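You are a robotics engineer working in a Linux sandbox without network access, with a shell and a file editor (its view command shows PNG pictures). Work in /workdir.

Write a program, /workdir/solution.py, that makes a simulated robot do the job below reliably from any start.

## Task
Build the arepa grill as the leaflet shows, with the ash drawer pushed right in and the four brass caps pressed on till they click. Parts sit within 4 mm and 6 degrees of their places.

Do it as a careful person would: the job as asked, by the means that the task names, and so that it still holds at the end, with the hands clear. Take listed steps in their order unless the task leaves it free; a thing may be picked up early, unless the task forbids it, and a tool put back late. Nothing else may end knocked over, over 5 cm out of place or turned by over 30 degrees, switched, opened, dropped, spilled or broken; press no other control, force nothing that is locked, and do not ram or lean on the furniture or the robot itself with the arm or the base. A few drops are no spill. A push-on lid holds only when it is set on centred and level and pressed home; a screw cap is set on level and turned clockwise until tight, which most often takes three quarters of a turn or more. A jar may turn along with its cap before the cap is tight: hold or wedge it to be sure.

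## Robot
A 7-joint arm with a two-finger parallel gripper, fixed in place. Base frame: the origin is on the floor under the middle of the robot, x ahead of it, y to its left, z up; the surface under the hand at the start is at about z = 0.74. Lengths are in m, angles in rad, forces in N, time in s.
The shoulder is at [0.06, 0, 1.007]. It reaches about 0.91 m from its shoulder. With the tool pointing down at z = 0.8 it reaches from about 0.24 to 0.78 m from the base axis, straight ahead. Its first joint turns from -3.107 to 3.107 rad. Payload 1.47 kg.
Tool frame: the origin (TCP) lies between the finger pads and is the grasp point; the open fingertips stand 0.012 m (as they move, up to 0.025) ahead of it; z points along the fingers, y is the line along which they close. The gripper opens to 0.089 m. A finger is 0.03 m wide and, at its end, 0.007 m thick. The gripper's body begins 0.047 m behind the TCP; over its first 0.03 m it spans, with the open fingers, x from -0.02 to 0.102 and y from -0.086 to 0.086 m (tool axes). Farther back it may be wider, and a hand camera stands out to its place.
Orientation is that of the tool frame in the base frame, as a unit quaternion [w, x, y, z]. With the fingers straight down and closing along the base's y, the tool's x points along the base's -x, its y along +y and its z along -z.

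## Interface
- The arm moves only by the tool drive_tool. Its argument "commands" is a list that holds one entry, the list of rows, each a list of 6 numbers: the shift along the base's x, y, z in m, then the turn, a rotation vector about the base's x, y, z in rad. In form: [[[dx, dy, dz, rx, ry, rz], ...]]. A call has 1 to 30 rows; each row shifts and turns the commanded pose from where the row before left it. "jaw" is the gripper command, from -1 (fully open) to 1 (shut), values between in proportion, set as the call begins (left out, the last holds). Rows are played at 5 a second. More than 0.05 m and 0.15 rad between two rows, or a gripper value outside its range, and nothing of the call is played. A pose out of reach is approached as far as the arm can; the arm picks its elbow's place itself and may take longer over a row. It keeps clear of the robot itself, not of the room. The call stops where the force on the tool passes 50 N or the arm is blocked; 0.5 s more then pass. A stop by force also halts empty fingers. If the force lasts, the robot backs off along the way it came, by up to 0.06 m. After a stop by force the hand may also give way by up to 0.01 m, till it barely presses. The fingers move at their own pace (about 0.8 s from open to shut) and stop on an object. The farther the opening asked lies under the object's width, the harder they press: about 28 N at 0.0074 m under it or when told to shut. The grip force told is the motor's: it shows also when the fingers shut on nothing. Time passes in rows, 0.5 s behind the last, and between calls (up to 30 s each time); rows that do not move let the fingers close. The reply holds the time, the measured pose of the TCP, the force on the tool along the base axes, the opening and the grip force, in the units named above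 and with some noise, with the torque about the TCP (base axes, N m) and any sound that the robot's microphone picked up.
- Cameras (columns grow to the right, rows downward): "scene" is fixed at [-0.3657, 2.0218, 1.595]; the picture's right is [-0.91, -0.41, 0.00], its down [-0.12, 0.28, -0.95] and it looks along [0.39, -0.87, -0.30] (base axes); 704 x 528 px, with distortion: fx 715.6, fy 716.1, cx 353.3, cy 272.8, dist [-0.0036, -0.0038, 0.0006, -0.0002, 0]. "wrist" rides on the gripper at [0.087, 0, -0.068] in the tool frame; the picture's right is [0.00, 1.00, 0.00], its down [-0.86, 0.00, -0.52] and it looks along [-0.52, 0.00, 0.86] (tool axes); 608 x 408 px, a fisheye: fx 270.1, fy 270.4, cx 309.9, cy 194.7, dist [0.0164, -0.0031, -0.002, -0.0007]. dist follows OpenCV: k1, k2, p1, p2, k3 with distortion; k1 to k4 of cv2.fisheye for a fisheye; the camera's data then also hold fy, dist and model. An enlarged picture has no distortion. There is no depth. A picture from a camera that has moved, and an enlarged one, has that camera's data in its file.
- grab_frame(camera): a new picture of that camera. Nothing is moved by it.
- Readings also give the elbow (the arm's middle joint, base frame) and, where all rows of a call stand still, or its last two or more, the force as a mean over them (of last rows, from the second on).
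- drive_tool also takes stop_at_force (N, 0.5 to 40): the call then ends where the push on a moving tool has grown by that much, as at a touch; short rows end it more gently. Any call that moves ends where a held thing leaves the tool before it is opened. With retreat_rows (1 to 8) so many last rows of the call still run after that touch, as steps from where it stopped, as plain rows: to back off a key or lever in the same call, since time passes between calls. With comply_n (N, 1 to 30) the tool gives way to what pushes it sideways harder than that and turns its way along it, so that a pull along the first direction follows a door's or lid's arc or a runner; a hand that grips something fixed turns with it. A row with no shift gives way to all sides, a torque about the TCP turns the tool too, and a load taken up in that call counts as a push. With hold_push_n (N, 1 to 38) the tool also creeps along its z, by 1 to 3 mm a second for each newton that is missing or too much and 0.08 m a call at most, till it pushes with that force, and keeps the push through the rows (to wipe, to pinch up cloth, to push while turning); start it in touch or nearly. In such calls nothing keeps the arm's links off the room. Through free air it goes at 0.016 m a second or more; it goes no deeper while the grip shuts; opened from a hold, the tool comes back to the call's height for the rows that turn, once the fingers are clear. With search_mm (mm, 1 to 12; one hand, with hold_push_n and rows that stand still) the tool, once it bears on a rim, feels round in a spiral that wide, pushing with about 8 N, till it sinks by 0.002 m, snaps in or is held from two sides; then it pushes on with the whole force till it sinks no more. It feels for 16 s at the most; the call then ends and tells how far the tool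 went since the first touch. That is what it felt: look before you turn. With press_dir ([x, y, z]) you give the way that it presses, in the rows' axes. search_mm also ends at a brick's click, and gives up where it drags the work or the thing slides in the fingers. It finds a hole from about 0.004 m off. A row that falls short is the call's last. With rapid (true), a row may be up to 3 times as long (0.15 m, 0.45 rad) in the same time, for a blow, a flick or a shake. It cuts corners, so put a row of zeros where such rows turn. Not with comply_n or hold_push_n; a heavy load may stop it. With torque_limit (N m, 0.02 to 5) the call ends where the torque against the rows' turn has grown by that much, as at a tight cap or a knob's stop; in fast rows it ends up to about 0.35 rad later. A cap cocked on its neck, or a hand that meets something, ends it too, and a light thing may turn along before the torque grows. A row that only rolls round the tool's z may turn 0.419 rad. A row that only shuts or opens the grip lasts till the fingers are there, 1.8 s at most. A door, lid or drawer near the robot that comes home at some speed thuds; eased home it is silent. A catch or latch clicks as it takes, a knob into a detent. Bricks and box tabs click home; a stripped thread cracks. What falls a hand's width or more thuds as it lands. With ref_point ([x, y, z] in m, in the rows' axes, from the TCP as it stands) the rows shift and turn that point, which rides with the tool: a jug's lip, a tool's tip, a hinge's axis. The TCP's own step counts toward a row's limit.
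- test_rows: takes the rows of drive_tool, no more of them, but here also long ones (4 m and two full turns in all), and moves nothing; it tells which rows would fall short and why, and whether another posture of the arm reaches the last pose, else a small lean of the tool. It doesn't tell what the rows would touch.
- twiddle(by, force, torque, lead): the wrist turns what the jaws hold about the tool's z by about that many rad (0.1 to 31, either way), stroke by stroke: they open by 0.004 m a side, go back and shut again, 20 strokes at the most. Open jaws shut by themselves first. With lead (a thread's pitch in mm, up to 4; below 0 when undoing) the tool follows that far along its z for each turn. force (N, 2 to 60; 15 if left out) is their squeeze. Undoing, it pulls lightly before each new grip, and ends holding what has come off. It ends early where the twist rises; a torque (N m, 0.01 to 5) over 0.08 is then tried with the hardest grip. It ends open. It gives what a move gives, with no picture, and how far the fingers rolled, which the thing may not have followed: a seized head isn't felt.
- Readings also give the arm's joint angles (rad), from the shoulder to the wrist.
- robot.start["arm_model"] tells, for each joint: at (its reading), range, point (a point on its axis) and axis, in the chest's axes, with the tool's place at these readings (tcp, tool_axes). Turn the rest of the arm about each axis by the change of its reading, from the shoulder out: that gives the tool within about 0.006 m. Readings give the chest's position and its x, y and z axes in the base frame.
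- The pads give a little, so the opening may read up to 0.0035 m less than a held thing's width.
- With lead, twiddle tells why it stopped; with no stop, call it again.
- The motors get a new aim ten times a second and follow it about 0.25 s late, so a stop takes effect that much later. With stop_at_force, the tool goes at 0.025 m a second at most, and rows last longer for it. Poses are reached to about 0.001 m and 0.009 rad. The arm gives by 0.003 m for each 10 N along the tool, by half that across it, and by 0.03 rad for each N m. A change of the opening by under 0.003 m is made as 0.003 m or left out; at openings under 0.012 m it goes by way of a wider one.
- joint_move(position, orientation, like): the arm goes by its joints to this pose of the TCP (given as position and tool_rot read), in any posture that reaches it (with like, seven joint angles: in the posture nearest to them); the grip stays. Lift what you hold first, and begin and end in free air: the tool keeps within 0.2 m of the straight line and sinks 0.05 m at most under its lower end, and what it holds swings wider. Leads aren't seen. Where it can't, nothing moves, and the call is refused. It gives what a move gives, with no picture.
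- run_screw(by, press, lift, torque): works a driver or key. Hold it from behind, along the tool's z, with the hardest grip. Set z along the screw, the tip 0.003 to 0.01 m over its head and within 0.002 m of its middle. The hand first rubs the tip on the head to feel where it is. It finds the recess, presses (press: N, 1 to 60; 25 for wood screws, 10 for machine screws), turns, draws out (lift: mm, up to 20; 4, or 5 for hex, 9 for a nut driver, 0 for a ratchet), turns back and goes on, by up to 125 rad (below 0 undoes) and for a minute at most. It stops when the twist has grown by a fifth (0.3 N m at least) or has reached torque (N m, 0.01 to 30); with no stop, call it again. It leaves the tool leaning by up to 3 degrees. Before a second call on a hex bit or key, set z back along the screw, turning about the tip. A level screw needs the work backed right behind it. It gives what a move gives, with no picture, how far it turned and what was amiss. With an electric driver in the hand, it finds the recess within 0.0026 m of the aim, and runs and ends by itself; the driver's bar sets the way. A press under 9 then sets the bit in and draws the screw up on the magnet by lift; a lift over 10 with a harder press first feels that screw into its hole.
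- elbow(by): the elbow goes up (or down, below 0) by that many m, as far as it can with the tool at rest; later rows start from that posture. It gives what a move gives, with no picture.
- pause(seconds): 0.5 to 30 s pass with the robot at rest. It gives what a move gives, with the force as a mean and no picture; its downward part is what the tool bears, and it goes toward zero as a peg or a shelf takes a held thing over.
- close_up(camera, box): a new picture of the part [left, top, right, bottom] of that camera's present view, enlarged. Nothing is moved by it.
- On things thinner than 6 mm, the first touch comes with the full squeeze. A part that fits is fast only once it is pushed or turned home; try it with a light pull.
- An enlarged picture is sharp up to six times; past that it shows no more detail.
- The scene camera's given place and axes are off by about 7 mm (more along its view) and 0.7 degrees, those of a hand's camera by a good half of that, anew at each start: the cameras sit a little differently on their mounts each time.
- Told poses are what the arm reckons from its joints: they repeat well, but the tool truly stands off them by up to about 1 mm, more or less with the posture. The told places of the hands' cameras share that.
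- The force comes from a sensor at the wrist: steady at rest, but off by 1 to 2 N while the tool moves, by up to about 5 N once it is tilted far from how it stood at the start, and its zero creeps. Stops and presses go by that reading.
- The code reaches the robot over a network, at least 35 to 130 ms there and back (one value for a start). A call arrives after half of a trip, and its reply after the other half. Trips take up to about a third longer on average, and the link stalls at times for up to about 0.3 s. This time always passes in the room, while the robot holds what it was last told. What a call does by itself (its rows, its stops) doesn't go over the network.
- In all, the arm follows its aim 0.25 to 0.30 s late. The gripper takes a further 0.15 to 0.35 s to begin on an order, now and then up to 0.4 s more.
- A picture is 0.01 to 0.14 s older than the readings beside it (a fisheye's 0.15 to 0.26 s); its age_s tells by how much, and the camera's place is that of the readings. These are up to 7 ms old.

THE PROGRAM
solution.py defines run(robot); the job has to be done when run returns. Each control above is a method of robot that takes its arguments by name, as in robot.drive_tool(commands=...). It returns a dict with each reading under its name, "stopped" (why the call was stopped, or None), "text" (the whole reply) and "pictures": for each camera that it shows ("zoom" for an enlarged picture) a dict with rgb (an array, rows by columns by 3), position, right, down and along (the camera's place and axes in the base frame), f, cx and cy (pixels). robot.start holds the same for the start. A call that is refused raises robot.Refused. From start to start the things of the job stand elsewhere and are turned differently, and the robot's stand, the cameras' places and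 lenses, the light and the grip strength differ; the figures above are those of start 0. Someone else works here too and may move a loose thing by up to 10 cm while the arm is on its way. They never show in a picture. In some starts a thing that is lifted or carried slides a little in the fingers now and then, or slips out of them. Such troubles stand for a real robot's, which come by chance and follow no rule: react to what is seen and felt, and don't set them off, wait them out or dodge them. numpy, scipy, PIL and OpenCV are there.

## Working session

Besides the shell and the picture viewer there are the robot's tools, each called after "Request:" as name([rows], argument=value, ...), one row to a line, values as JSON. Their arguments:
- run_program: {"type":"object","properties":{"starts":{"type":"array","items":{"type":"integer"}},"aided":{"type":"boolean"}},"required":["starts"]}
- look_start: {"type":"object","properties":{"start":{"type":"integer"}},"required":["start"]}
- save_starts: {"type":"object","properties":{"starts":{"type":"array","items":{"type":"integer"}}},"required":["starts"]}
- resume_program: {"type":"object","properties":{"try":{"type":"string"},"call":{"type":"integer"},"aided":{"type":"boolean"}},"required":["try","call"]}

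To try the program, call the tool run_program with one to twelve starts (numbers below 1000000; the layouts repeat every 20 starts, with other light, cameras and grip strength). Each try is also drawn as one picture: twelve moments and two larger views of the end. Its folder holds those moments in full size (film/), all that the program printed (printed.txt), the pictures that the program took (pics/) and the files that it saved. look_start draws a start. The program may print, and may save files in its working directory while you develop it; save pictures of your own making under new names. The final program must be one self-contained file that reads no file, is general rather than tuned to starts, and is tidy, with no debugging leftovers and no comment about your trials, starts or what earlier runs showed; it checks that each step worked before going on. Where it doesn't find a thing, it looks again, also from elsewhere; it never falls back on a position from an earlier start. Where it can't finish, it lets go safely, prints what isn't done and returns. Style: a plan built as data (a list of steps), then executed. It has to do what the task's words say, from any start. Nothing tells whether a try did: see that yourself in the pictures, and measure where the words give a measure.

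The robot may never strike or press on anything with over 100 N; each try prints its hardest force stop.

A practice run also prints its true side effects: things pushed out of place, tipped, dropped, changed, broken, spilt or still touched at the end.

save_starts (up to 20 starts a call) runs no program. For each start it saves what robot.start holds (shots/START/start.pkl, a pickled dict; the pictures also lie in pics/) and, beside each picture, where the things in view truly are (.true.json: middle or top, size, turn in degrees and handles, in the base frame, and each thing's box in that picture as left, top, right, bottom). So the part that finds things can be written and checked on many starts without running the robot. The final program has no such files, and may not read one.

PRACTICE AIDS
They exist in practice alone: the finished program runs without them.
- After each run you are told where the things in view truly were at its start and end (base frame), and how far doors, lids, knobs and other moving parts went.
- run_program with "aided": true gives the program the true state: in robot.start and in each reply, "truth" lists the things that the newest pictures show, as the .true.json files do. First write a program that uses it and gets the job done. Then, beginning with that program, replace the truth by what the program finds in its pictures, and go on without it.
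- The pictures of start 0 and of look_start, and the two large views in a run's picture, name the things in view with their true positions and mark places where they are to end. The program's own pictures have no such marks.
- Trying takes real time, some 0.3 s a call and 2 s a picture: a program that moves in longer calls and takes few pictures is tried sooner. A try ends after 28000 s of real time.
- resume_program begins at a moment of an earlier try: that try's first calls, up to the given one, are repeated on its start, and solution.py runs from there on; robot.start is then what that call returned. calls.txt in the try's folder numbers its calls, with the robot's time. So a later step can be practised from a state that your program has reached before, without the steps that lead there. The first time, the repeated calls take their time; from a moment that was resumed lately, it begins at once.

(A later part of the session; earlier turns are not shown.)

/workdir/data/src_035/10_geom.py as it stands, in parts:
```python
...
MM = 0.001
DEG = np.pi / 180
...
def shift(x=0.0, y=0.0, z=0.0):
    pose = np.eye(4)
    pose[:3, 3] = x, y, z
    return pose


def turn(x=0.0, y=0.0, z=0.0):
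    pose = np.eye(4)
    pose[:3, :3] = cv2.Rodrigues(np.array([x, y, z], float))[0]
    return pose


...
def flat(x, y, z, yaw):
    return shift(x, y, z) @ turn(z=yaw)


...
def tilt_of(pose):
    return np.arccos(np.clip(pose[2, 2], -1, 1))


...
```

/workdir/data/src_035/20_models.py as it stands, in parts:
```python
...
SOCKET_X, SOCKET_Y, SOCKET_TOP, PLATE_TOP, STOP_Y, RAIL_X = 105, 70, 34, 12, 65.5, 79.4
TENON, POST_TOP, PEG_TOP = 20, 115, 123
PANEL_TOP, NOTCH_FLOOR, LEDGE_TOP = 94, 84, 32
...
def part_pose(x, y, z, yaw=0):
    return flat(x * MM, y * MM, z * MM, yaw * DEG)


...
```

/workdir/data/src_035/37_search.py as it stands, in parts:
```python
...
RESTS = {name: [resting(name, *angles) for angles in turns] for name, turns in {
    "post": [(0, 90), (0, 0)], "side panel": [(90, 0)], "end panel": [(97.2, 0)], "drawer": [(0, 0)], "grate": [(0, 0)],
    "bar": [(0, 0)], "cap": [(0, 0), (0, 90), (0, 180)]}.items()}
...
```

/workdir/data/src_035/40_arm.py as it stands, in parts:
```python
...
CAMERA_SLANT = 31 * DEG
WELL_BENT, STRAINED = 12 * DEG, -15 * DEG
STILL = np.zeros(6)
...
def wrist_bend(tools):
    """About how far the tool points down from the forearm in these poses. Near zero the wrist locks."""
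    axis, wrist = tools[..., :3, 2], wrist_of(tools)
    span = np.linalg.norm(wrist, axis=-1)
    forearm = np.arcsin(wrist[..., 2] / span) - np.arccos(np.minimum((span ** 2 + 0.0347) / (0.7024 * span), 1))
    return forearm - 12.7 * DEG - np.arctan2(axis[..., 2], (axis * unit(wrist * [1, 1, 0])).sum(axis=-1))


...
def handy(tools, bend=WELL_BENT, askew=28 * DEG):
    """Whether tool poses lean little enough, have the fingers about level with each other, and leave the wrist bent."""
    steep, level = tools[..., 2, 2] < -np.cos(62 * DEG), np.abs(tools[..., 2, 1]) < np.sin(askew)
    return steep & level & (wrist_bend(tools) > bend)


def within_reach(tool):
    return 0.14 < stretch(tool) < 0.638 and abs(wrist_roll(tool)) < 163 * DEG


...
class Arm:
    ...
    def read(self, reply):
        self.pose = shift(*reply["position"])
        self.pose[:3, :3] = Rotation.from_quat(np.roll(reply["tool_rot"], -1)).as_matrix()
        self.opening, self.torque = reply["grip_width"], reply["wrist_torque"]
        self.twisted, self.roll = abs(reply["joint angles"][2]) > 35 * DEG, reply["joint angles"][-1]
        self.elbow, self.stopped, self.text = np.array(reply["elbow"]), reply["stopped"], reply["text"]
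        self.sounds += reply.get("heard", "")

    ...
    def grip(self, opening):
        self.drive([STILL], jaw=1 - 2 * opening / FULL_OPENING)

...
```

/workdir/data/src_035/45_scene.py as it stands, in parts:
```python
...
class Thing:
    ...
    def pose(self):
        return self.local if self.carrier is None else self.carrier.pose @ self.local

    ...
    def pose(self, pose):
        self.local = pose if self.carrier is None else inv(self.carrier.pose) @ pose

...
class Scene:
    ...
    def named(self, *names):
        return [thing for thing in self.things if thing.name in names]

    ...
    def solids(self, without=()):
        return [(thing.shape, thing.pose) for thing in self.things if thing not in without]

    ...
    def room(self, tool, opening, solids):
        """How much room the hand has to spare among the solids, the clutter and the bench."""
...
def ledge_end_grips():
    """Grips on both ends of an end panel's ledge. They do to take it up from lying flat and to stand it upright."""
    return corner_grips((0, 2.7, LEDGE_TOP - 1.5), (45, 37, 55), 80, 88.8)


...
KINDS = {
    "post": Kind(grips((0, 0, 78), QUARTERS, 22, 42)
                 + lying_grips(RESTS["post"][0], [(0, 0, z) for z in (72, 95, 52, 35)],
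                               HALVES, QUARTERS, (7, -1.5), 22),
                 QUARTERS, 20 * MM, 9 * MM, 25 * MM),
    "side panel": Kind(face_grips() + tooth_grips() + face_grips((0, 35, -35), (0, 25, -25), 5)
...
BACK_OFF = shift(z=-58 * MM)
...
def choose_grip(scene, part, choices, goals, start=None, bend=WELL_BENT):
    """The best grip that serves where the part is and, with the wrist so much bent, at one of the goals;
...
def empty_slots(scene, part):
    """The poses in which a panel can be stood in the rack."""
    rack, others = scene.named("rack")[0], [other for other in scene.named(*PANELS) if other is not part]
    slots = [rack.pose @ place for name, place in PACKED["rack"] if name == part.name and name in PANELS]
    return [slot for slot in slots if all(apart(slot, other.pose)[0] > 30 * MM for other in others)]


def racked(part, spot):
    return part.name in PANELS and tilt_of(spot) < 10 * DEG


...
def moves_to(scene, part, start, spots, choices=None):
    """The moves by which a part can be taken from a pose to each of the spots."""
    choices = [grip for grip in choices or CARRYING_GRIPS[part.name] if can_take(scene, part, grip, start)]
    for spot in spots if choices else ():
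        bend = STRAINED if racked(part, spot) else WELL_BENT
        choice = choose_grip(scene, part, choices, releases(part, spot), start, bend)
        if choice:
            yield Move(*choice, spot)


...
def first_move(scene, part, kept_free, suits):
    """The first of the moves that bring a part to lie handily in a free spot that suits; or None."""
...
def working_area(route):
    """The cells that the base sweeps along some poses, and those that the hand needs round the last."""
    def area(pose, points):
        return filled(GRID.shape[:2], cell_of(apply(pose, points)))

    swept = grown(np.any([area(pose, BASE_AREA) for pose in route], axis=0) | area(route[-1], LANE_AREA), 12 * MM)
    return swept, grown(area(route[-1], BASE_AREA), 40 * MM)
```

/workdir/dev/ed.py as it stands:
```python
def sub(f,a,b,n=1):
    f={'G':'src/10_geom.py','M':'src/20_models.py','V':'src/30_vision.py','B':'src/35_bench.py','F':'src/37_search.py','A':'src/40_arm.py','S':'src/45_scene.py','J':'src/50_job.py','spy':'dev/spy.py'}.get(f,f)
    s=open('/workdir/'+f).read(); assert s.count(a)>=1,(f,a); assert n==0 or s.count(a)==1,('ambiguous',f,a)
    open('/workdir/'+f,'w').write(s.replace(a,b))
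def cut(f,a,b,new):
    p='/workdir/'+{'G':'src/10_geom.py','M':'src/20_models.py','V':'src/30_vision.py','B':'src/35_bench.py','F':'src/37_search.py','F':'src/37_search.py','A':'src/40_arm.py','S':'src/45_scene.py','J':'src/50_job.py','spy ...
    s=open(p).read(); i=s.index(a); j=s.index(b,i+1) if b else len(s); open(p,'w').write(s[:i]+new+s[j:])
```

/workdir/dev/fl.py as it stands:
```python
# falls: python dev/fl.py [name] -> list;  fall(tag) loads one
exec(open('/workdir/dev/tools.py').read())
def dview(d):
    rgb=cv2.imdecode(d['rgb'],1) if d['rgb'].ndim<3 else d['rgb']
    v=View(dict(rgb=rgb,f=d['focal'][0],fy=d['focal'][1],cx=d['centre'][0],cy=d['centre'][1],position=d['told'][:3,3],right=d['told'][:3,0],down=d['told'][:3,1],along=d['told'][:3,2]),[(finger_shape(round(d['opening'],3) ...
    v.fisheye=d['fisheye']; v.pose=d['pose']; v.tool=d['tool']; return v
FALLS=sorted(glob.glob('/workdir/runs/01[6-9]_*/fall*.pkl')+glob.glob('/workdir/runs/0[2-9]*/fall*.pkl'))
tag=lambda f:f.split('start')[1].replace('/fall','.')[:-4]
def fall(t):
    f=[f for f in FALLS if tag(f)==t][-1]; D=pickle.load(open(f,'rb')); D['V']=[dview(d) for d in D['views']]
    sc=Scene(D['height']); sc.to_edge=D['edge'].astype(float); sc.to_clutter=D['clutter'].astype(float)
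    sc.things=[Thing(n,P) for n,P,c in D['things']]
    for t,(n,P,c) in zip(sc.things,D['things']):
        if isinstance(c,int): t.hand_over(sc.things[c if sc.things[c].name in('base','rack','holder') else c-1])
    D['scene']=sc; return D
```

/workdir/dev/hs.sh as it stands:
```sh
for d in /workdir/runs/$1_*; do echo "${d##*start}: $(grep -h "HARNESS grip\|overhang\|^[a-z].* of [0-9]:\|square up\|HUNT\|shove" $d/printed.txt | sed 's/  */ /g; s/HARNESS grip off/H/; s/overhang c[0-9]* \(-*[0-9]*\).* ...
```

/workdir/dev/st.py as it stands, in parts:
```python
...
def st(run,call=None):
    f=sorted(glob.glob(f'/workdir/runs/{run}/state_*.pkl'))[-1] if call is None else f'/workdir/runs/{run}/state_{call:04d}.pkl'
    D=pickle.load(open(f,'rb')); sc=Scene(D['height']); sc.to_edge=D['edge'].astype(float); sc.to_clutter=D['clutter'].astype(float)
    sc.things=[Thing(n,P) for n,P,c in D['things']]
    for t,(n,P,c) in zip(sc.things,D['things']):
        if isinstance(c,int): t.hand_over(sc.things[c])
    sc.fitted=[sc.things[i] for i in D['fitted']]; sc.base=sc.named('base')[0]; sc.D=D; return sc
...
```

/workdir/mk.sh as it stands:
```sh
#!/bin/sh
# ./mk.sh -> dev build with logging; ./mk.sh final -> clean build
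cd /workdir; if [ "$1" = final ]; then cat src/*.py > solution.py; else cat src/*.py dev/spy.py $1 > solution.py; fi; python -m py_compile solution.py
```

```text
                                                                                                                                                                                                                                                                                                                                                                                                                                                                                                                                                                                                                                                                                                                                                                                                                                                                                                                                                                                                                                                                                                                                                                                                                                                                                                                                                                                                                                                                                                                                                                                                                                                                                                                                                                                                                                                                                                                                                                                                                                                                                                                                                                                                                                                                                                                            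                                                                                                                                                                                                                                  END c473 t1040 cpu260 real1381 rss467

start 349: the program ran to its end; ended at 470 s after 233 calls; force stops 0; side effects: none; picture: runs/039_start349/film.png
truly, at the start (base frame, m): grill base middle [0.641, 0.012, 0.757], turned 14.0 degrees; grooved corner post middle [0.485, 0.39, 0.813], turned -90.0 degrees; grooved corner post middle [0.485, 0.336, 0.813], turned -90.0 degrees; grooved corner post middle [0.485, 0.282, 0.813], turned -90.0 degrees; grooved corner post middle [0.485, 0.228, 0.813], turned -90.0 degrees; notched side panel middle [0.739, 0.315, 0.797], turned -90.0 degrees; ledged end panel middle [0.634, 0.315, 0.797], turned -90.0 degrees; notched side panel middle [0.689, 0.315, 0.797], turned -90.0 degrees; ledged end panel middle [0.581, 0.315, 0.797], turned -90.0 degrees; ash drawer middle [0.803, -0.429, 0.749], turned 119.0 degrees; charcoal grate middle [0.672, -0.207, 0.762], turned 1.0 degrees; grill bar middle [0.449, -0.368, 0.765], turned 0.0 degrees; grill bar middle [0.477, -0.368, 0.765], turned 0.0 degrees; grill bar middle [0.503, -0.368, 0.765], turned 0.0 degrees; grill bar middle [0.531, -0.368, 0.765], turned 0.0 degrees; grill bar middle [0.559, -0.368, 0.765], turned 0.0 degrees
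truly, at the end (base frame, m): grill base middle [0.584, 0.016, 0.757], turned -111.0 degrees; grooved corner post middle [0.481, -0.056, 0.815], turned -111.0 degrees; grooved corner post middle [0.557, 0.14, 0.815], turned -111.0 degrees; grooved corner post middle [0.611, -0.107, 0.815], turned -111.0 degrees; grooved corner post middle [0.688, 0.088, 0.815], turned -112.0 degrees; notched side panel middle [0.519, 0.042, 0.821], turned -111.0 degrees; ledged end panel middle [0.546, -0.081, 0.821], turned 158.0 degrees; notched side panel middle [0.649, -0.009, 0.821], turned -111.0 degrees; ledged end panel middle [0.622, 0.115, 0.821], turned 159.0 degrees; ash drawer middle [0.803, -0.429, 0.749], turned 119.0 degrees; charcoal grate middle [0.672, -0.207, 0.762], turned 1.0 degrees; grill bar middle [0.449, -0.368, 0.765], turned 0.0 degrees; grill bar middle [0.477, -0.368, 0.765], turned 0.0 degrees; grill bar middle [0.503, -0.368, 0.765], turned 0.0 degrees; grill bar middle [0.531, -0.368, 0.765], turned 0.0 degrees; grill bar middle [0.559, -0.368, 0.765], turned 0.0 degrees
                                                                                                                                                                                                                                                                                                                                                                                                                                                                                                                                                                                                                                                                                                                                                                                                                                                                                                                                                                                                                                                                                                                                                                                                                                                                                                                                          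                                                                                                                                                                                                                                                                                                                                                                                                                                                                                                                                                                                                                                                                                                                                                                                                                                                                                                                                                                                                                                                                                                                                                                                                                       END c233 t469 cpu33 real527 rss296

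start 350: the program ran to its end; ended at 1781 s after 720 calls; force stops 0; side effects: none; picture: runs/039_start350/film.png
truly, at the start (base frame, m): grill base middle [0.552, 0.105, 0.757], turned -24.0 degrees; grooved corner post middle [0.435, 0.44, 0.813], turned -90.0 degrees; grooved corner post middle [0.435, 0.386, 0.813], turned -90.0 degrees; grooved corner post middle [0.435, 0.332, 0.813], turned -90.0 degrees; grooved corner post middle [0.435, 0.278, 0.813], turned -90.0 degrees; notched side panel middle [0.689, 0.365, 0.797], turned -90.0 degrees; ledged end panel middle [0.584, 0.365, 0.797], turned -90.0 degrees; notched side panel middle [0.639, 0.365, 0.797], turned -90.0 degrees; ledged end panel middle [0.531, 0.365, 0.797], turned -90.0 degrees; ash drawer middle [0.677, -0.339, 0.749], turned 106.0 degrees; charcoal grate middle [0.649, -0.138, 0.762], turned -18.0 degrees; grill bar middle [0.399, -0.318, 0.765], turned 0.0 degrees; grill bar middle [0.427, -0.318, 0.765], turned 0.0 degrees; grill bar middle [0.453, -0.318, 0.765], turned 0.0 degrees; grill bar middle [0.481, -0.318, 0.765], turned 0.0 degrees; grill bar middle [0.509, -0.318, 0.765], turned 0.0 degrees
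truly, at the end (base frame, m): grill base middle [0.552, 0.076, 0.757], turned -38.0 degrees; grooved corner post middle [0.593, -0.044, 0.815], turned 142.0 degrees; grooved corner post middle [0.427, 0.085, 0.815], turned -128.0 degrees; grooved corner post middle [0.679, 0.067, 0.815], turned -128.0 degrees; grooved corner post middle [0.512, 0.195, 0.815], turned -37.0 degrees; notched side panel middle [0.596, 0.131, 0.821], turned 142.0 degrees; ledged end panel middle [0.636, 0.012, 0.821], turned -127.0 degrees; notched side panel middle [0.51, 0.02, 0.821], turned 142.0 degrees; ledged end panel middle [0.47, 0.14, 0.821], turned 52.0 degrees; ash drawer middle [0.677, -0.339, 0.749], turned 106.0 degrees; charcoal grate middle [0.675, -0.151, 0.762], turned -168.0 degrees; grill bar middle [0.399, -0.318, 0.765], turned 0.0 degrees; grill bar middle [0.427, -0.318, 0.765], turned 0.0 degrees; grill bar middle [0.453, -0.318, 0.765], turned 0.0 degrees; grill bar middle [0.481, -0.318, 0.765], turned 0.0 degrees; grill bar middle [0.509, -0.318, 0.765], turned 0.0 degrees
                                                                                                                                                                                                                                                                                                                                                                                                                                                                                                                                                                                                                                                                                                                                                                                                                                                                                                                                                                                                                                                                                                                                                                                                                                                                                                                                                  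                                                                                                                                                                                                                                                                                                                                                                                                                                                                                                                                                                                                                                                                                                                                                                                                                                                                                                                                                                                                                                                                                                                                                                                                            END c720 t1781 cpu468 real2160 rss461

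start 351: the program ran to its end; ended at 841 s after 405 calls; force stops 0; side effects: none; picture: runs/039_start351/film.png
truly, at the start (base frame, m): grill base middle [0.61, 0.035, 0.757], turned 55.0 degrees; grooved corner post middle [0.435, 0.39, 0.813], turned -90.0 degrees; grooved corner post middle [0.435, 0.336, 0.813], turned -90.0 degrees; grooved corner post middle [0.435, 0.282, 0.813], turned -90.0 degrees; grooved corner post middle [0.435, 0.228, 0.813], turned -90.0 degrees; notched side panel middle [0.689, 0.315, 0.797], turned -90.0 degrees; ledged end panel middle [0.584, 0.315, 0.797], turned -90.0 degrees; notched side panel middle [0.639, 0.315, 0.797], turned -90.0 degrees; ledged end panel middle [0.531, 0.315, 0.797], turned -90.0 degrees; ash drawer middle [0.79, -0.434, 0.749], turned 86.0 degrees; charcoal grate middle [0.622, -0.202, 0.762], turned -1.0 degrees; grill bar middle [0.399, -0.368, 0.765], turned 0.0 degrees; grill bar middle [0.427, -0.368, 0.765], turned 0.0 degrees; grill bar middle [0.453, -0.368, 0.765], turned 0.0 degrees; grill bar middle [0.481, -0.368, 0.765], turned 0.0 degrees; grill bar middle [0.509, -0.368, 0.765], turned 0.0 degrees
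truly, at the end (base frame, m): grill base middle [0.582, 0.016, 0.757], turned -50.0 degrees; grooved corner post middle [0.595, -0.109, 0.815], turned 130.0 degrees; grooved corner post middle [0.461, 0.052, 0.815], turned -50.0 degrees; grooved corner post middle [0.703, -0.02, 0.815], turned -51.0 degrees; grooved corner post middle [0.568, 0.142, 0.815], turned -50.0 degrees; notched side panel middle [0.528, -0.028, 0.821], turned 130.0 degrees; ledged end panel middle [0.649, -0.064, 0.821], turned -140.0 degrees; notched side panel middle [0.636, 0.06, 0.821], turned 130.0 degrees; ledged end panel middle [0.515, 0.098, 0.821], turned -140.0 degrees; ash drawer middle [0.79, -0.434, 0.749], turned 86.0 degrees; charcoal grate middle [0.671, -0.209, 0.762], turned 29.0 degrees; grill bar middle [0.399, -0.368, 0.765], turned 0.0 degrees; grill bar middle [0.427, -0.368, 0.765], turned 0.0 degrees; grill bar middle [0.453, -0.368, 0.765], turned 0.0 degrees; grill bar middle [0.481, -0.368, 0.765], turned 0.0 degrees; grill bar middle [0.509, -0.368, 0.765], turned 0.0 degrees
                                                                                                                                                                                                                                                                                                                                                                                                                                                                                                                                                                                                                                                                                                                                                                                                                                                                                                                                                                                                                                                                                                                                                                                                                                                                                                                                                 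                                                                                                                                                                                                                                                                                                                                                                                                                                                                                                                                                                                                                                                                                                                                                                                                                                                                                                                                                                                                                                                                                                                                                                                                               END c405 t841 cpu101 real995 rss452
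```

```bash
cd /workdir && ./mk.sh final; for d in runs/039_*; do echo "${d##*start}: drops $(grep -c 'HARNESS drop' $d/printed.txt) $(grep -h '^[a-zA-Z]\|HARNESS' $d/printed.txt | grep -v 'harness drop' | sed 's/^Not done: \([^,]*\).*/NOT DONE \1/; s/.* of [0-9]: //; s/  HARNESS drop \([a-z]*\).*/H-\1/; s/the //g; s/ panel//g' | uniq -c | sed 's/^ *1 //; s/^ *\([0-9]*\) /\1x /' | tr '\n' ';' | cut -c1-330)"; done
```

```text
340: drops 1 H-side;side has slid in fingers;
341: drops 3 H-side;2x H-end;5x there is no grip for end;NOT DONE end 2 of 2;
342: drops 2 H-side;2x side has slid in fingers;2x fingers met something;H-end;2x end did not go into rack;
343: drops 2 H-side;H-end;
344: drops 1 H-side;2x part slipped out;fingers met something;3x part slipped out;NOT DONE side 2 of 2;
345: drops 1 H-end;
346: drops 3 H-side;2x H-end;end is not seen in its place;
347: drops 1 H-side;5x there is no grip for side;NOT DONE side 2 of 2;
348: drops 2 2x H-side;side did not come free;5x part slipped out;NOT DONE side 2 of 2;
349: drops 0 
350: drops 3 2x base: part slipped out;2x H-side;there is no grip for side;2x part slipped out;H-end;
351: drops 2 H-side;part slipped out;H-end;
```

```bash
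cd /workdir && cat dev/q.sh; for s in 344 348; do echo == $s; grep -n -A400 "HARNESS drop" runs/039_start$s/printed.txt | grep -i "take\|shove\|slipped\|met some\|come free\|move\b\|drop" | sed 's/  */ /g' | cut -c1-170 | head -24; done
```

```text
#!/bin/sh
# dev/q.sh RUN_START [from line pattern] [n] -> condensed recovery story
f=/workdir/runs/$1*/printed.txt; n=$(grep -n -m1 "${2:-HARNESS}" $f | cut -d: -f1)
tail -n +$n $f | grep -v "SOUND\|^  s[0-9]\|views 3\|^  elbow\|unfold\|harness drop\|vs truth\|^ *END\|^    c[0-9]* t.*touch" | sed 's/  */ /g; s/ cpu[0-9]* real.*//; s/ |.*//; s/HUNT.*\(c[0-9]*\) t.*/H\1/; s/views [0-9]*://; s/\(side\|end\) panel/P/g; s/ stretch.*//; s/ caution.*//; s/\.[0-9]\([] ]\)/\1/g' | head -${3:-40} | tr '\n' ';' | cut -c1-${4:-2600}; echo
== 344
107: HARNESS drop side panel row 20/29 at [595 90 229]
108-side panel 1 of 2: harness drop
113- take side panel [638.2 266.3 749.8] cost 0.0 lean 0 w 3 stretch 0.566 roll -66
121- shove side panel c257 caution 1.00
126- shove side panel c279 caution 0.67
131- shove side panel c299 caution 0.33
136- shove side panel c320 caution 0.00
141- take side panel [718.5 298.1 741.6] cost 28.6 lean 20 w 19 stretch 0.627 roll 56
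144-side panel 2 of 2: the part slipped out
149- shove side panel c364 caution 0.00
154- take side panel [709.0 316.7 741.9] cost 28.6 lean 20 w 19 stretch 0.628 roll 51
157-side panel 2 of 2: the part slipped out
162- shove side panel c405 caution 0.00
167- take side panel [706.8 315.1 741.7] cost 28.6 lean 20 w 19 stretch 0.629 roll 45
170-side panel 2 of 2: the fingers met something
175- take side panel [706.7 315.3 741.5] cost 28.5 lean 20 w 19 stretch 0.628 roll -135
178-side panel 2 of 2: the part slipped out
183- shove side panel c470 caution 0.00
188- take side panel [695.0 324.0 741.5] cost 28.5 lean 20 w 19 stretch 0.627 roll -143
191-side panel 2 of 2: the part slipped out
196- shove side panel c513 caution 0.00
201- take side panel [697.7 310.5 741.8] cost 28.5 lean 20 w 19 stretch 0.630 roll -156
204-side panel 2 of 2: the part slipped out
== 348
100: HARNESS drop side panel row 10/40 at [600 101 196]
101-side panel 1 of 2: harness drop
106- take side panel [638.6 163.7 750.3] cost 0.0 lean 0 w 3 stretch 0.531 roll -74
108: HARNESS drop side panel row 5/38 at [642 126 124]
109-side panel 1 of 2: harness drop
114- take side panel [544.3 92.3 769.1] cost 7.1 lean 1 w 19 stretch 0.515 roll 9
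118-side panel 1 of 2: the side panel did not come free
120- take side panel [545.3 93.4 767.6] cost 8.6 lean 1 w 19 stretch 0.521 roll 12
130- shove side panel c294 caution 1.00
135- shove side panel c314 caution 0.67
141- shove side panel c335 caution 0.33
146- take side panel [711.9 275.9 742.0] cost 28.6 lean 20 w 19 stretch 0.625 roll 31
149-side panel 2 of 2: the part slipped out
154- take side panel [717.1 276.5 741.8] cost 28.6 lean 20 w 19 stretch 0.631 roll 29
157-side panel 2 of 2: the part slipped out
162- take side panel [720.5 276.4 742.3] cost 28.6 lean 20 w 19 stretch 0.635 roll 28
165-side panel 2 of 2: the part slipped out
170- shove side panel c422 caution 0.00
175- take side panel [705.1 292.6 742.0] cost 28.6 lean 20 w 19 stretch 0.624 roll 34
178-side panel 2 of 2: the part slipped out
183- take side panel [709.7 293.0 742.0] cost 28.6 lean 20 w 19 stretch 0.630 roll 32
186-side panel 2 of 2: the part slipped out
```

```bash
cd /workdir && sed -n '119,131p;141,148p' runs/039_start344/printed.txt | sed 's/  */ /g' | cut -c1-200; cat dev/cp.py | head -30; cat dev/st.py; sed -n 420,428p src/45_scene.py; ls runs/039_start344 | grep state | tr '\n' ' '
```

```text
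 s63 c257 side panel sup 0.81/170 d[-0.9 -0.0 0.0][0.2 0.1 0.2]
== side panel 2 of 2 c257 t506 cpu55 real535 rss460
 shove side panel c257 caution 1.00
 c264 t541 at [705.8 198.2 778.4] F[-1.0 0.1 0.8] w0.0 touch 
 HUNT side panel c266 t548 from [774 297 748]
 views 3: 0.89 [768 297 1] t90 | 0.69 [768 297 1] t90 | 0.43* [771 295 7] t94
 views 6: 0.94 [768 297 1] t90 | 0.57 [768 297 2] t90 | 0.39* [769 295 6] t94
 shove side panel c279 caution 0.67
 c284 t607 at [761.6 293.9 771.1] F[-1.2 0.2 0.8] w0.0 touch 
 HUNT side panel c286 t614 from [773 314 741]
 views 3: 0.91 [765 314 2] t90 | 0.69 [765 314 1] t90 | 0.47 [755 298 2] t90
 views 6: 0.93 [765 313 2] t90 | 0.57 [765 313 2] t90 | 0.43 [754 297 2] t90
 shove side panel c299 caution 0.33
 take side panel [718.5 298.1 741.6] cost 28.6 lean 20 w 19 stretch 0.627 roll 56
 s64 c345 side panel sup 0.83/231 d[0.1 -0.2 -0.1][-0.0 -0.0 -0.0]
 c350 t787 at [778.2 220.9 866.6] F[-0.6 0.2 0.3] w0.0 stopped in row 21: the held thing left the tool; the commanded pose is now the measured one 
side panel 2 of 2: the part slipped out
 HUNT side panel c351 t788 from [758 271 839]
 views 3: 0.86 [806 246 1] t90 | 0.69 [806 246 1] t90 | 0.41* [516 -82 81] t0
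 views 6: 0.92 [805 245 2] t90 | 0.54 [805 245 2] t90
== side panel 2 of 2 c364 t814 cpu182 real1070 rss460
exec(open('/workdir/dev/tools.py').read())
import json
from PIL import Image
def scan_views(d,n=0):
    V=[]
    for f in sorted(glob.glob(d+'/pics/*_wrist.json'))[1:][5*n:5*n+5]:
        J=json.load(open(f)); J['rgb']=np.array(Image.open(f[:-4]+'png').convert('RGB'))
        v=View(J,[],np.eye(4)); R=np.column_stack([[0,1,0],[-.857,0,-.515],[-.515,0,.857]]); M=shift(.087,0,-.068); M[:3,:3]=R
        v.hand=[(finger_shape(.089),v.told@inv(M))]; V.append(v)
    return V
def parts(bench):
    sc=Scene(.74)
    for name in ("base","rack","grate","drawer","holder"):
        for pose in bench.find(name, loaded_shape(name, PACKED.get(name, ())), sc.solids())[:1]:
            t=Thing(name,pose); sc.things+=[t,*(Thing(p,pose@pl,t) for p,pl in PACKED.get(name,()))]
    return sc
if __name__=='__main__':
    b=Bench(scan_views('/workdir/runs/'+sys.argv[1]),.74); sc=parts(b); C=b.caps(sc.solids()); print([c[:2,3].round(3) for c in C],b.paint)
    im=(255*(b.colours/255)**.7).astype(np.uint8); brass=(tint(b.colours,1,2)>.45)&(np.abs(tint(b.colours,0,1)-.1)<.4)
    m=np.dstack([brass*255,b.covered*120,sc.cover(sc.things)*200]).astype(np.uint8)
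    o=np.vstack([im[:260,100:600][::-1,::-1],m[:260,100:600][::-1,::-1]]); Image.fromarray(cv2.resize(o,None,fx=2,fy=2)).save('/workdir/pics/m.png')
# st('017_start60',604) -> scene of a state dump; plan(scene) draws it from above
exec(open('/workdir/dev/fl.py').read())
def st(run,call=None):
    f=sorted(glob.glob(f'/workdir/runs/{run}/state_*.pkl'))[-1] if call is None else f'/workdir/runs/{run}/state_{call:04d}.pkl'
    D=pickle.load(open(f,'rb')); sc=Scene(D['height']); sc.to_edge=D['edge'].astype(float); sc.to_clutter=D['clutter'].astype(float)
    sc.things=[Thing(n,P) for n,P,c in D['things']]
    for t,(n,P,c) in zip(sc.things,D['things']):
        if isinstance(c,int): t.hand_over(sc.things[c])
    sc.fitted=[sc.things[i] for i in D['fitted']]; sc.base=sc.named('base')[0]; sc.D=D; return sc
def plan(sc,k=1):
    r=sc.relief([]); im=np.dstack([np.clip(60+r*1400,0,255)]*3).astype(np.uint8); im[sc.to_edge<0]//=3; im[sc.to_clutter<0,2]=0
    return cv2.resize(im[::-1,::-1],None,fx=k,fy=k,interpolation=0)
            way = way + (0 if lies_flat(part) else 12 * MM) * unit(way)
            for tool in starts(yaw):
                if all(usable(scene, 0, shift(*done * way) @ tool, others, 0) for done in np.linspace(0.15, 1, 7)):
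                    yield tool, way


def over_bare_bench(scene, start, end, without):
    """The corners of a way between two places that leads as little as may be over other things or near the edge."""
    places = GRID[::6, ::6]
state_0000.pkl state_0002.pkl state_0037.pkl state_0157.pkl state_0172.pkl state_0186.pkl state_0199.pkl state_0214.pkl state_0225.pkl state_0238.pkl state_0257.pkl state_0266.pkl state_0286.pkl state_0307.pkl state_0329.pkl state_0351.pkl state_0364.pkl state_0370.pkl state_0392.pkl state_0405.pkl state_0412.pkl state_0433.pkl state_0446.pkl state_0456.pkl state_0470.pkl state_0476.pkl state_0499.pkl state_0513.pkl state_0519.pkl 
```

```bash
cd /workdir; grep -n -A400 "HARNESS drop end" runs/039_start341/printed.txt | grep -i "take\|shove\|no grip\|drop\|==" | grep -v "harness drop" | sed 's/  */ /g; s/end panel/E/; s/stretch.*//; s/cpu.*//' | cut -c1-90 | head -22; ls runs/039_start341 | grep state | tail -12 | tr '\n' ' '; cat > dev/t12.py <<'E'
exec(open('/workdir/dev/st.py').read())
sc=st(sys.argv[1],int(sys.argv[2]) if len(sys.argv)>2 else None); part=[p for p in sc.named('end panel') if p not in sc.fitted][-1]; others=sc.solids(without=[part])
print(part.pose[:3,3].round(3),tilt_of(part.pose)/DEG)
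for x in (-SOCKET_X,SOCKET_X):
    for a in (0,np.pi):
        goal=sc.base.pose@part_pose(x,0,SOCKET_TOP,90)@turn(z=a); r=[]
        for g in ledge_end_grips():
            t=goal@g.pose
            if a==0: r.append('%d/b%.0f/%s%s/%.0f'%(180-tilt_of(t)/DEG,wrist_bend(t)/DEG,'H' if handy(t,STRAINED,62*DEG) else '-','R' if all(within_reach(p) for p in (t,t@BACK_OFF,shift(z=.115)@t)) else '-',min(sc.room(t@shift(z=-b*MM),g.opening,others) for b in (0,28,58))/MM))
        if r: print(x,r)
for s in empty_slots(sc,part):
    print('slot',['b%.0f/%s/%.0f'%(wrist_bend(s@g.pose)/DEG,'R' if within_reach(s@g.pose) else '-',sc.room(s@g.pose,g.opening,others)/MM) for g in ledge_end_grips()])
E
OMP_NUM_THREADS=1 python dev/t12.py 039_start341
```

```text
109: HARNESS drop E row 12/18 at [547 67 222]
114-== E 1 of 2 c249 t510 
115- take E [554.6 68.8 739.9] cost 7.1 lean 30 w 80 
125-== E 2 of 2 c270 t553 
126- take E [634.2 213.4 749.2] cost 0.0 lean 0 w 3 
129: HARNESS drop E row 15/20 at [609 -111 230]
134-== E 2 of 2 c297 t613 
135- shift E tilt 97 to [498 476 752] tilt 97 drop 0 lean 7>7 
136- take E [555.0 -43.0 764.2] cost 7.1 lean 7 w 3 
143- shift E tilt 97 to [534 466 752] tilt 97 drop 0 lean 7>7 
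144- take E [497.1 474.3 752.5] cost 6.0 lean 7 w 3 
151- shift E tilt 97 to [498 496 752] tilt 97 drop 0 lean 7>7 
152- take E [532.7 465.2 752.3] cost 6.0 lean 7 w 3 
159- shift E tilt 97 to [475 474 752] tilt 97 drop 0 lean 7>7 
160- take E [497.4 494.3 753.0] cost 6.0 lean 7 w 3 
168- shift E tilt 97 to [499 476 752] tilt 97 drop 0 lean 7>7 
169- take E [475.2 475.0 753.1] cost 6.0 lean 7 w 3 
176-E 2 of 2: there is no grip for the end panel
177-== E 2 of 2 c425 t1035 
178- shift E tilt 97 to [534 465 752] tilt 97 drop 0 lean 7>7 
179- take E [499.7 474.7 753.0] cost 6.0 lean 7 w 3 
186- shift E tilt 97 to [556 441 752] tilt 97 drop 0 lean 7>7 
state_0683.pkl state_0697.pkl state_0724.pkl state_0751.pkl state_0778.pkl state_0806.pkl state_0819.pkl state_0833.pkl state_0858.pkl state_0885.pkl state_0910.pkl state_0936.pkl [0.445 0.461 0.752] 97.2
-105 ['45/b34/HR/-1', '45/b34/HR/3', '45/b73/HR/-6', '45/b73/HR/-6', '37/b33/HR/2', '37/b33/HR/2', '37/b65/HR/-6', '37/b65/HR/-6', '54/b39/HR/-9', '54/b39/HR/3', '54/b83/HR/-7', '54/b83/HR/-6']
105 ['45/b7/HR/-6', '45/b7/HR/-6', '45/b116/H-/7', '45/b116/H-/7', '37/b14/HR/-6', '37/b14/HR/-6', '37/b96/H-/5', '37/b96/H-/5', '54/b-2/HR/-7', '54/b-2/HR/-6', '54/b124/H-/-3', '54/b124/H-/7']
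slot ['b-30/R/-1', 'b-30/R/6', 'b121/-/-10', 'b121/-/6', 'b-17/R/7', 'b-17/R/8', 'b114/-/8', 'b114/-/8', 'b-48/R/-23', 'b-48/R/4', 'b129/-/-23', 'b129/-/4']
slot ['b-26/R/-10', 'b-26/R/6', 'b121/-/-1', 'b121/-/6', 'b-13/R/-7', 'b-13/R/8', 'b114/-/8', 'b114/-/8', 'b-43/R/-23', 'b-43/R/3', 'b129/-/-23', 'b129/-/4']
```

```bash
cd /workdir && cat > dev/t13.py <<'E'
exec(open('/workdir/dev/st.py').read())
sc=st(sys.argv[1],int(sys.argv[2]) if len(sys.argv)>2 else None); part=[p for p in sc.named('end panel') if p not in sc.fitted][-1]; others=sc.solids(without=[part])
goal=sc.base.pose@part_pose(SOCKET_X,0,SOCKET_TOP,90)
for k,g in enumerate(ledge_end_grips()):
    if k%4>1: continue
    t=goal@g.pose
    print(k,'tilt %.0f camera up %d'%(180-tilt_of(t)/DEG,t[2,0]>0),'bend %.0f'%(wrist_bend(t)/DEG),[int(min(sc.room(shift(z=h*MM)@t@shift(z=-b*MM),g.opening,others) for b in (0,28,58))/MM) for h in (0,5,10,15,20,25,30,40)])
print(LEDGE_TOP,PANEL_TOP,POST_TOP,TENON)
E
OMP_NUM_THREADS=1 python dev/t13.py 039_start341; sed -n '/^def hand_points/,/^$/p' src/20_models.py; grep -n "cost 7\.[0-9] lean [0-9]* w 80\|w 80" runs/039_start*/printed.txt | sed 's/  */ /g; s/runs.039_start//; s/.printed.txt//; s/end panel//' | cut -c1-80
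```

```text
0 tilt 45 camera up 0 bend 7 [-5, -5, -5, -5, -5, -5, -5, -5]
1 tilt 45 camera up 1 bend 7 [-5, -5, -5, -5, -5, -5, -5, -5]
4 tilt 37 camera up 0 bend 14 [-5, -5, -5, -5, -5, -5, -5, -2]
5 tilt 37 camera up 1 bend 14 [-5, -5, -5, -5, -5, -5, -5, -3]
8 tilt 55 camera up 0 bend -2 [-6, -5, -5, -5, -5, -5, -5, -5]
9 tilt 55 camera up 1 bend -2 [-5, -5, -5, -5, -5, -5, -5, -5]
32 94 115 20
def hand_points(opening):
    """Points on the surface of the hand, and how much room each one needs, in the tool's axes."""
    rear = Shape([np.vstack([box(21, 55, (-77, -47)), lathe((40, -135))]), lathe((46, -230), (40, -135)),
                  box((-58, -36), 17, (-122, -80)), box((72, 106), 15, (-94, -56))])
    points = np.vstack([finger_shape(opening).skin(4 * MM), rear.skin(8 * MM)])
    return points, np.interp(points[:, 2], [-45 * MM, -15 * MM], [5 * MM, 0])

341:115: take  [554.6 68.8 739.9] cost 7.1 lean 30 w 80 stretch 0.418 roll 93
342:192: take  [408.9 -163.1 752.9] cost 7.5 lean 60 w 80 stretch 0.278 roll -93
342:217: take  [373.8 477.6 753.2] cost 7.5 lean 60 w 80 stretch 0.553 roll -109
342:245: take  [375.7 479.1 752.9] cost 7.5 lean 60 w 80 stretch 0.526 roll -102
343:148: take  [645.7 -20.1 765.3] cost 7.0 lean 7 w 80 stretch 0.453 roll -26
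343:155: take  [485.3 482.1 752.7] cost 7.5 lean 60 w 80 stretch 0.614 roll 106
345:159: take  [346.8 460.5 752.9] cost 7.0 lean 52 w 80 stretch 0.578 roll -123
346:145: take  [331.5 540.4 753.2] cost 8.0 lean 42 w 80 stretch 0.613 roll -119
346:170: take  [381.9 586.0 753.1] cost 7.5 lean 60 w 80 stretch 0.549 roll -85
350:245: take  [438.4 -45.5 752.4] cost 7.0 lean 51 w 80 stretch 0.355 roll -111
351:161: take  [401.7 -71.6 753.3] cost 7.5 lean 60 w 80 stretch 0.521 roll -154
```

```bash
cd /workdir && python - <<'E'
exec(open('/workdir/dev/ed.py').read())
sub('S',"bend = STRAINED if racked(part, spot) else WELL_BENT","bend = OVERSTRAINED if racked(part, spot) else WELL_BENT")
sub('A',"WELL_BENT, STRAINED = 12 * DEG, -15 * DEG","WELL_BENT, STRAINED, OVERSTRAINED = 12 * DEG, -15 * DEG, -25 * DEG")
E
./mk.sh final; ls runs/039_start341 | grep state | head -20 | tail -8 | tr '\n' ' '; grep -n "== end panel 1" runs/034_start252/printed.txt | cut -c1-60; cat > dev/t14.py <<'E'
exec(open('/workdir/dev/st.py').read())
import time
sc=st(sys.argv[1],int(sys.argv[2])); part=[p for p in sc.named('end panel') if p not in sc.fitted][-1]
if len(sys.argv)>4: part.carrier=None; part.local=flat(0.42,0.45,sc.height,0.5)@RESTS['end panel'][0]
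goals=[sc.base.pose@part_pose(int(sys.argv[3]),0,SOCKET_TOP,90)@turn(z=a) for a in (0,np.pi)]; ch=KINDS['end panel'].grips; kf=working_area([sc.base.pose])[1]
for i in range(4):
    t0=time.time(); c=choose_grip(sc,part,ch,goals,bend=STRAINED)
    if c: print('grip w',c[0].width); break
    m=first_move(sc,part,kf,lambda spot:choose_grip(sc,part,ch,goals,spot,STRAINED))
    if not m: print('none'); break
    print('move to',m.spot[:3,3].round(3),'tilt %.0f w %.0f bend %.0f'%(tilt_of(m.spot)/DEG,m.grip.width/MM,wrist_bend(m.release@m.grip.pose)/DEG),'%.0fs'%(time.time()-t0)); part.pose=m.spot
E
OMP_NUM_THREADS=1 python dev/t14.py 039_start341 297 105
```

```text
state_0236.pkl state_0249.pkl state_0270.pkl state_0284.pkl state_0297.pkl state_0310.pkl state_0335.pkl state_0362.pkl 83:== end panel 1 of 2 c179 t360 cpu29 real382 rss304
move to [0.454 0.48  0.752] tilt 97 w 3 bend 53 10s
move to [0.581 0.214 0.749] tilt 0 w 80 bend -17 7s
grip w 0.003
```

```bash
cd /workdir && OMP_NUM_THREADS=1 python dev/t14.py 034_start252 179 -105 flat; python dev/resume.py 039_start341 297 11
```

```text
grip w 0.08
```

Request:
resume_program(try="039_start341", call=297)

```text
start 341: the program ran to its end; ended at 819 s after 87 calls; force stops 0; side effects: none; picture: runs/040_start341/film.png
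truly, at the start (base frame, m): grill base middle [0.617, -0.081, 0.757], turned 103.0 degrees; grooved corner post middle [0.485, 0.29, 0.813], turned -90.0 degrees; grooved corner post middle [0.485, 0.236, 0.813], turned -90.0 degrees; grooved corner post middle [0.485, 0.182, 0.813], turned -90.0 degrees; grooved corner post middle [0.485, 0.128, 0.813], turned -90.0 degrees; notched side panel middle [0.739, 0.215, 0.797], turned -90.0 degrees; ledged end panel middle [0.634, 0.215, 0.797], turned -90.0 degrees; notched side panel middle [0.689, 0.215, 0.797], turned -90.0 degrees; ledged end panel middle [0.581, 0.215, 0.797], turned -90.0 degrees; ash drawer middle [0.747, -0.527, 0.749], turned 50.0 degrees; charcoal grate middle [0.691, -0.304, 0.762], turned 0.0 degrees; grill bar middle [0.449, -0.468, 0.765], turned 0.0 degrees; grill bar middle [0.477, -0.468, 0.765], turned 0.0 degrees; grill bar middle [0.503, -0.468, 0.765], turned 0.0 degrees; grill bar middle [0.531, -0.468, 0.765], turned 0.0 degrees; grill bar middle [0.559, -0.468, 0.765], turned 0.0 degrees
truly, at the end (base frame, m): grill base middle [0.572, -0.077, 0.757], turned -70.0 degrees; grooved corner post middle [0.542, -0.2, 0.815], turned -70.0 degrees; grooved corner post middle [0.469, -0.002, 0.815], turned -70.0 degrees; grooved corner post middle [0.673, -0.151, 0.815], turned -71.0 degrees; grooved corner post middle [0.601, 0.046, 0.815], turned -70.0 degrees; notched side panel middle [0.505, -0.102, 0.821], turned 110.0 degrees; ledged end panel middle [0.608, -0.175, 0.821], turned 20.0 degrees; notched side panel middle [0.638, -0.053, 0.821], turned 110.0 degrees; ledged end panel middle [0.535, 0.022, 0.821], turned -160.0 degrees; ash drawer middle [0.747, -0.527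, 0.749], turned 50.0 degrees; charcoal grate middle [0.711, -0.309, 0.762], turned 29.0 degrees; grill bar middle [0.449, -0.468, 0.765], turned 0.0 degrees; grill bar middle [0.477, -0.468, 0.765], turned 0.0 degrees; grill bar middle [0.503, -0.468, 0.765], turned 0.0 degrees; grill bar middle [0.531, -0.468, 0.765], turned 0.0 degrees; grill bar middle [0.559, -0.468, 0.765], turned 0.0 degrees
                                                                                                                                                                                                                                                                                                                                                                                                                                                                                                                                                                                                                                                                                                                                                                                                                                                                                                                                                                                                                                                                                                                                                                                                                                                                                                                                                                                                                                                                                                                                                                                                                                                                                                                                                                                                                                                                                                                                                                                                                                                                              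                                                                                                                                                                                                                                                                                                                                                                                                                                                                                   END c384 t819 cpu57 real739 rss448
```

```bash
cd /workdir && ./mk.sh final && python dev/lint.py; awk 'length>120' solution.py | wc -l; grep -c "HARNESS\|_pk\|pickle" solution.py; cp solution.py data/final_041.py; cp -r src data/src_041
```

```text
[]
0
0
```

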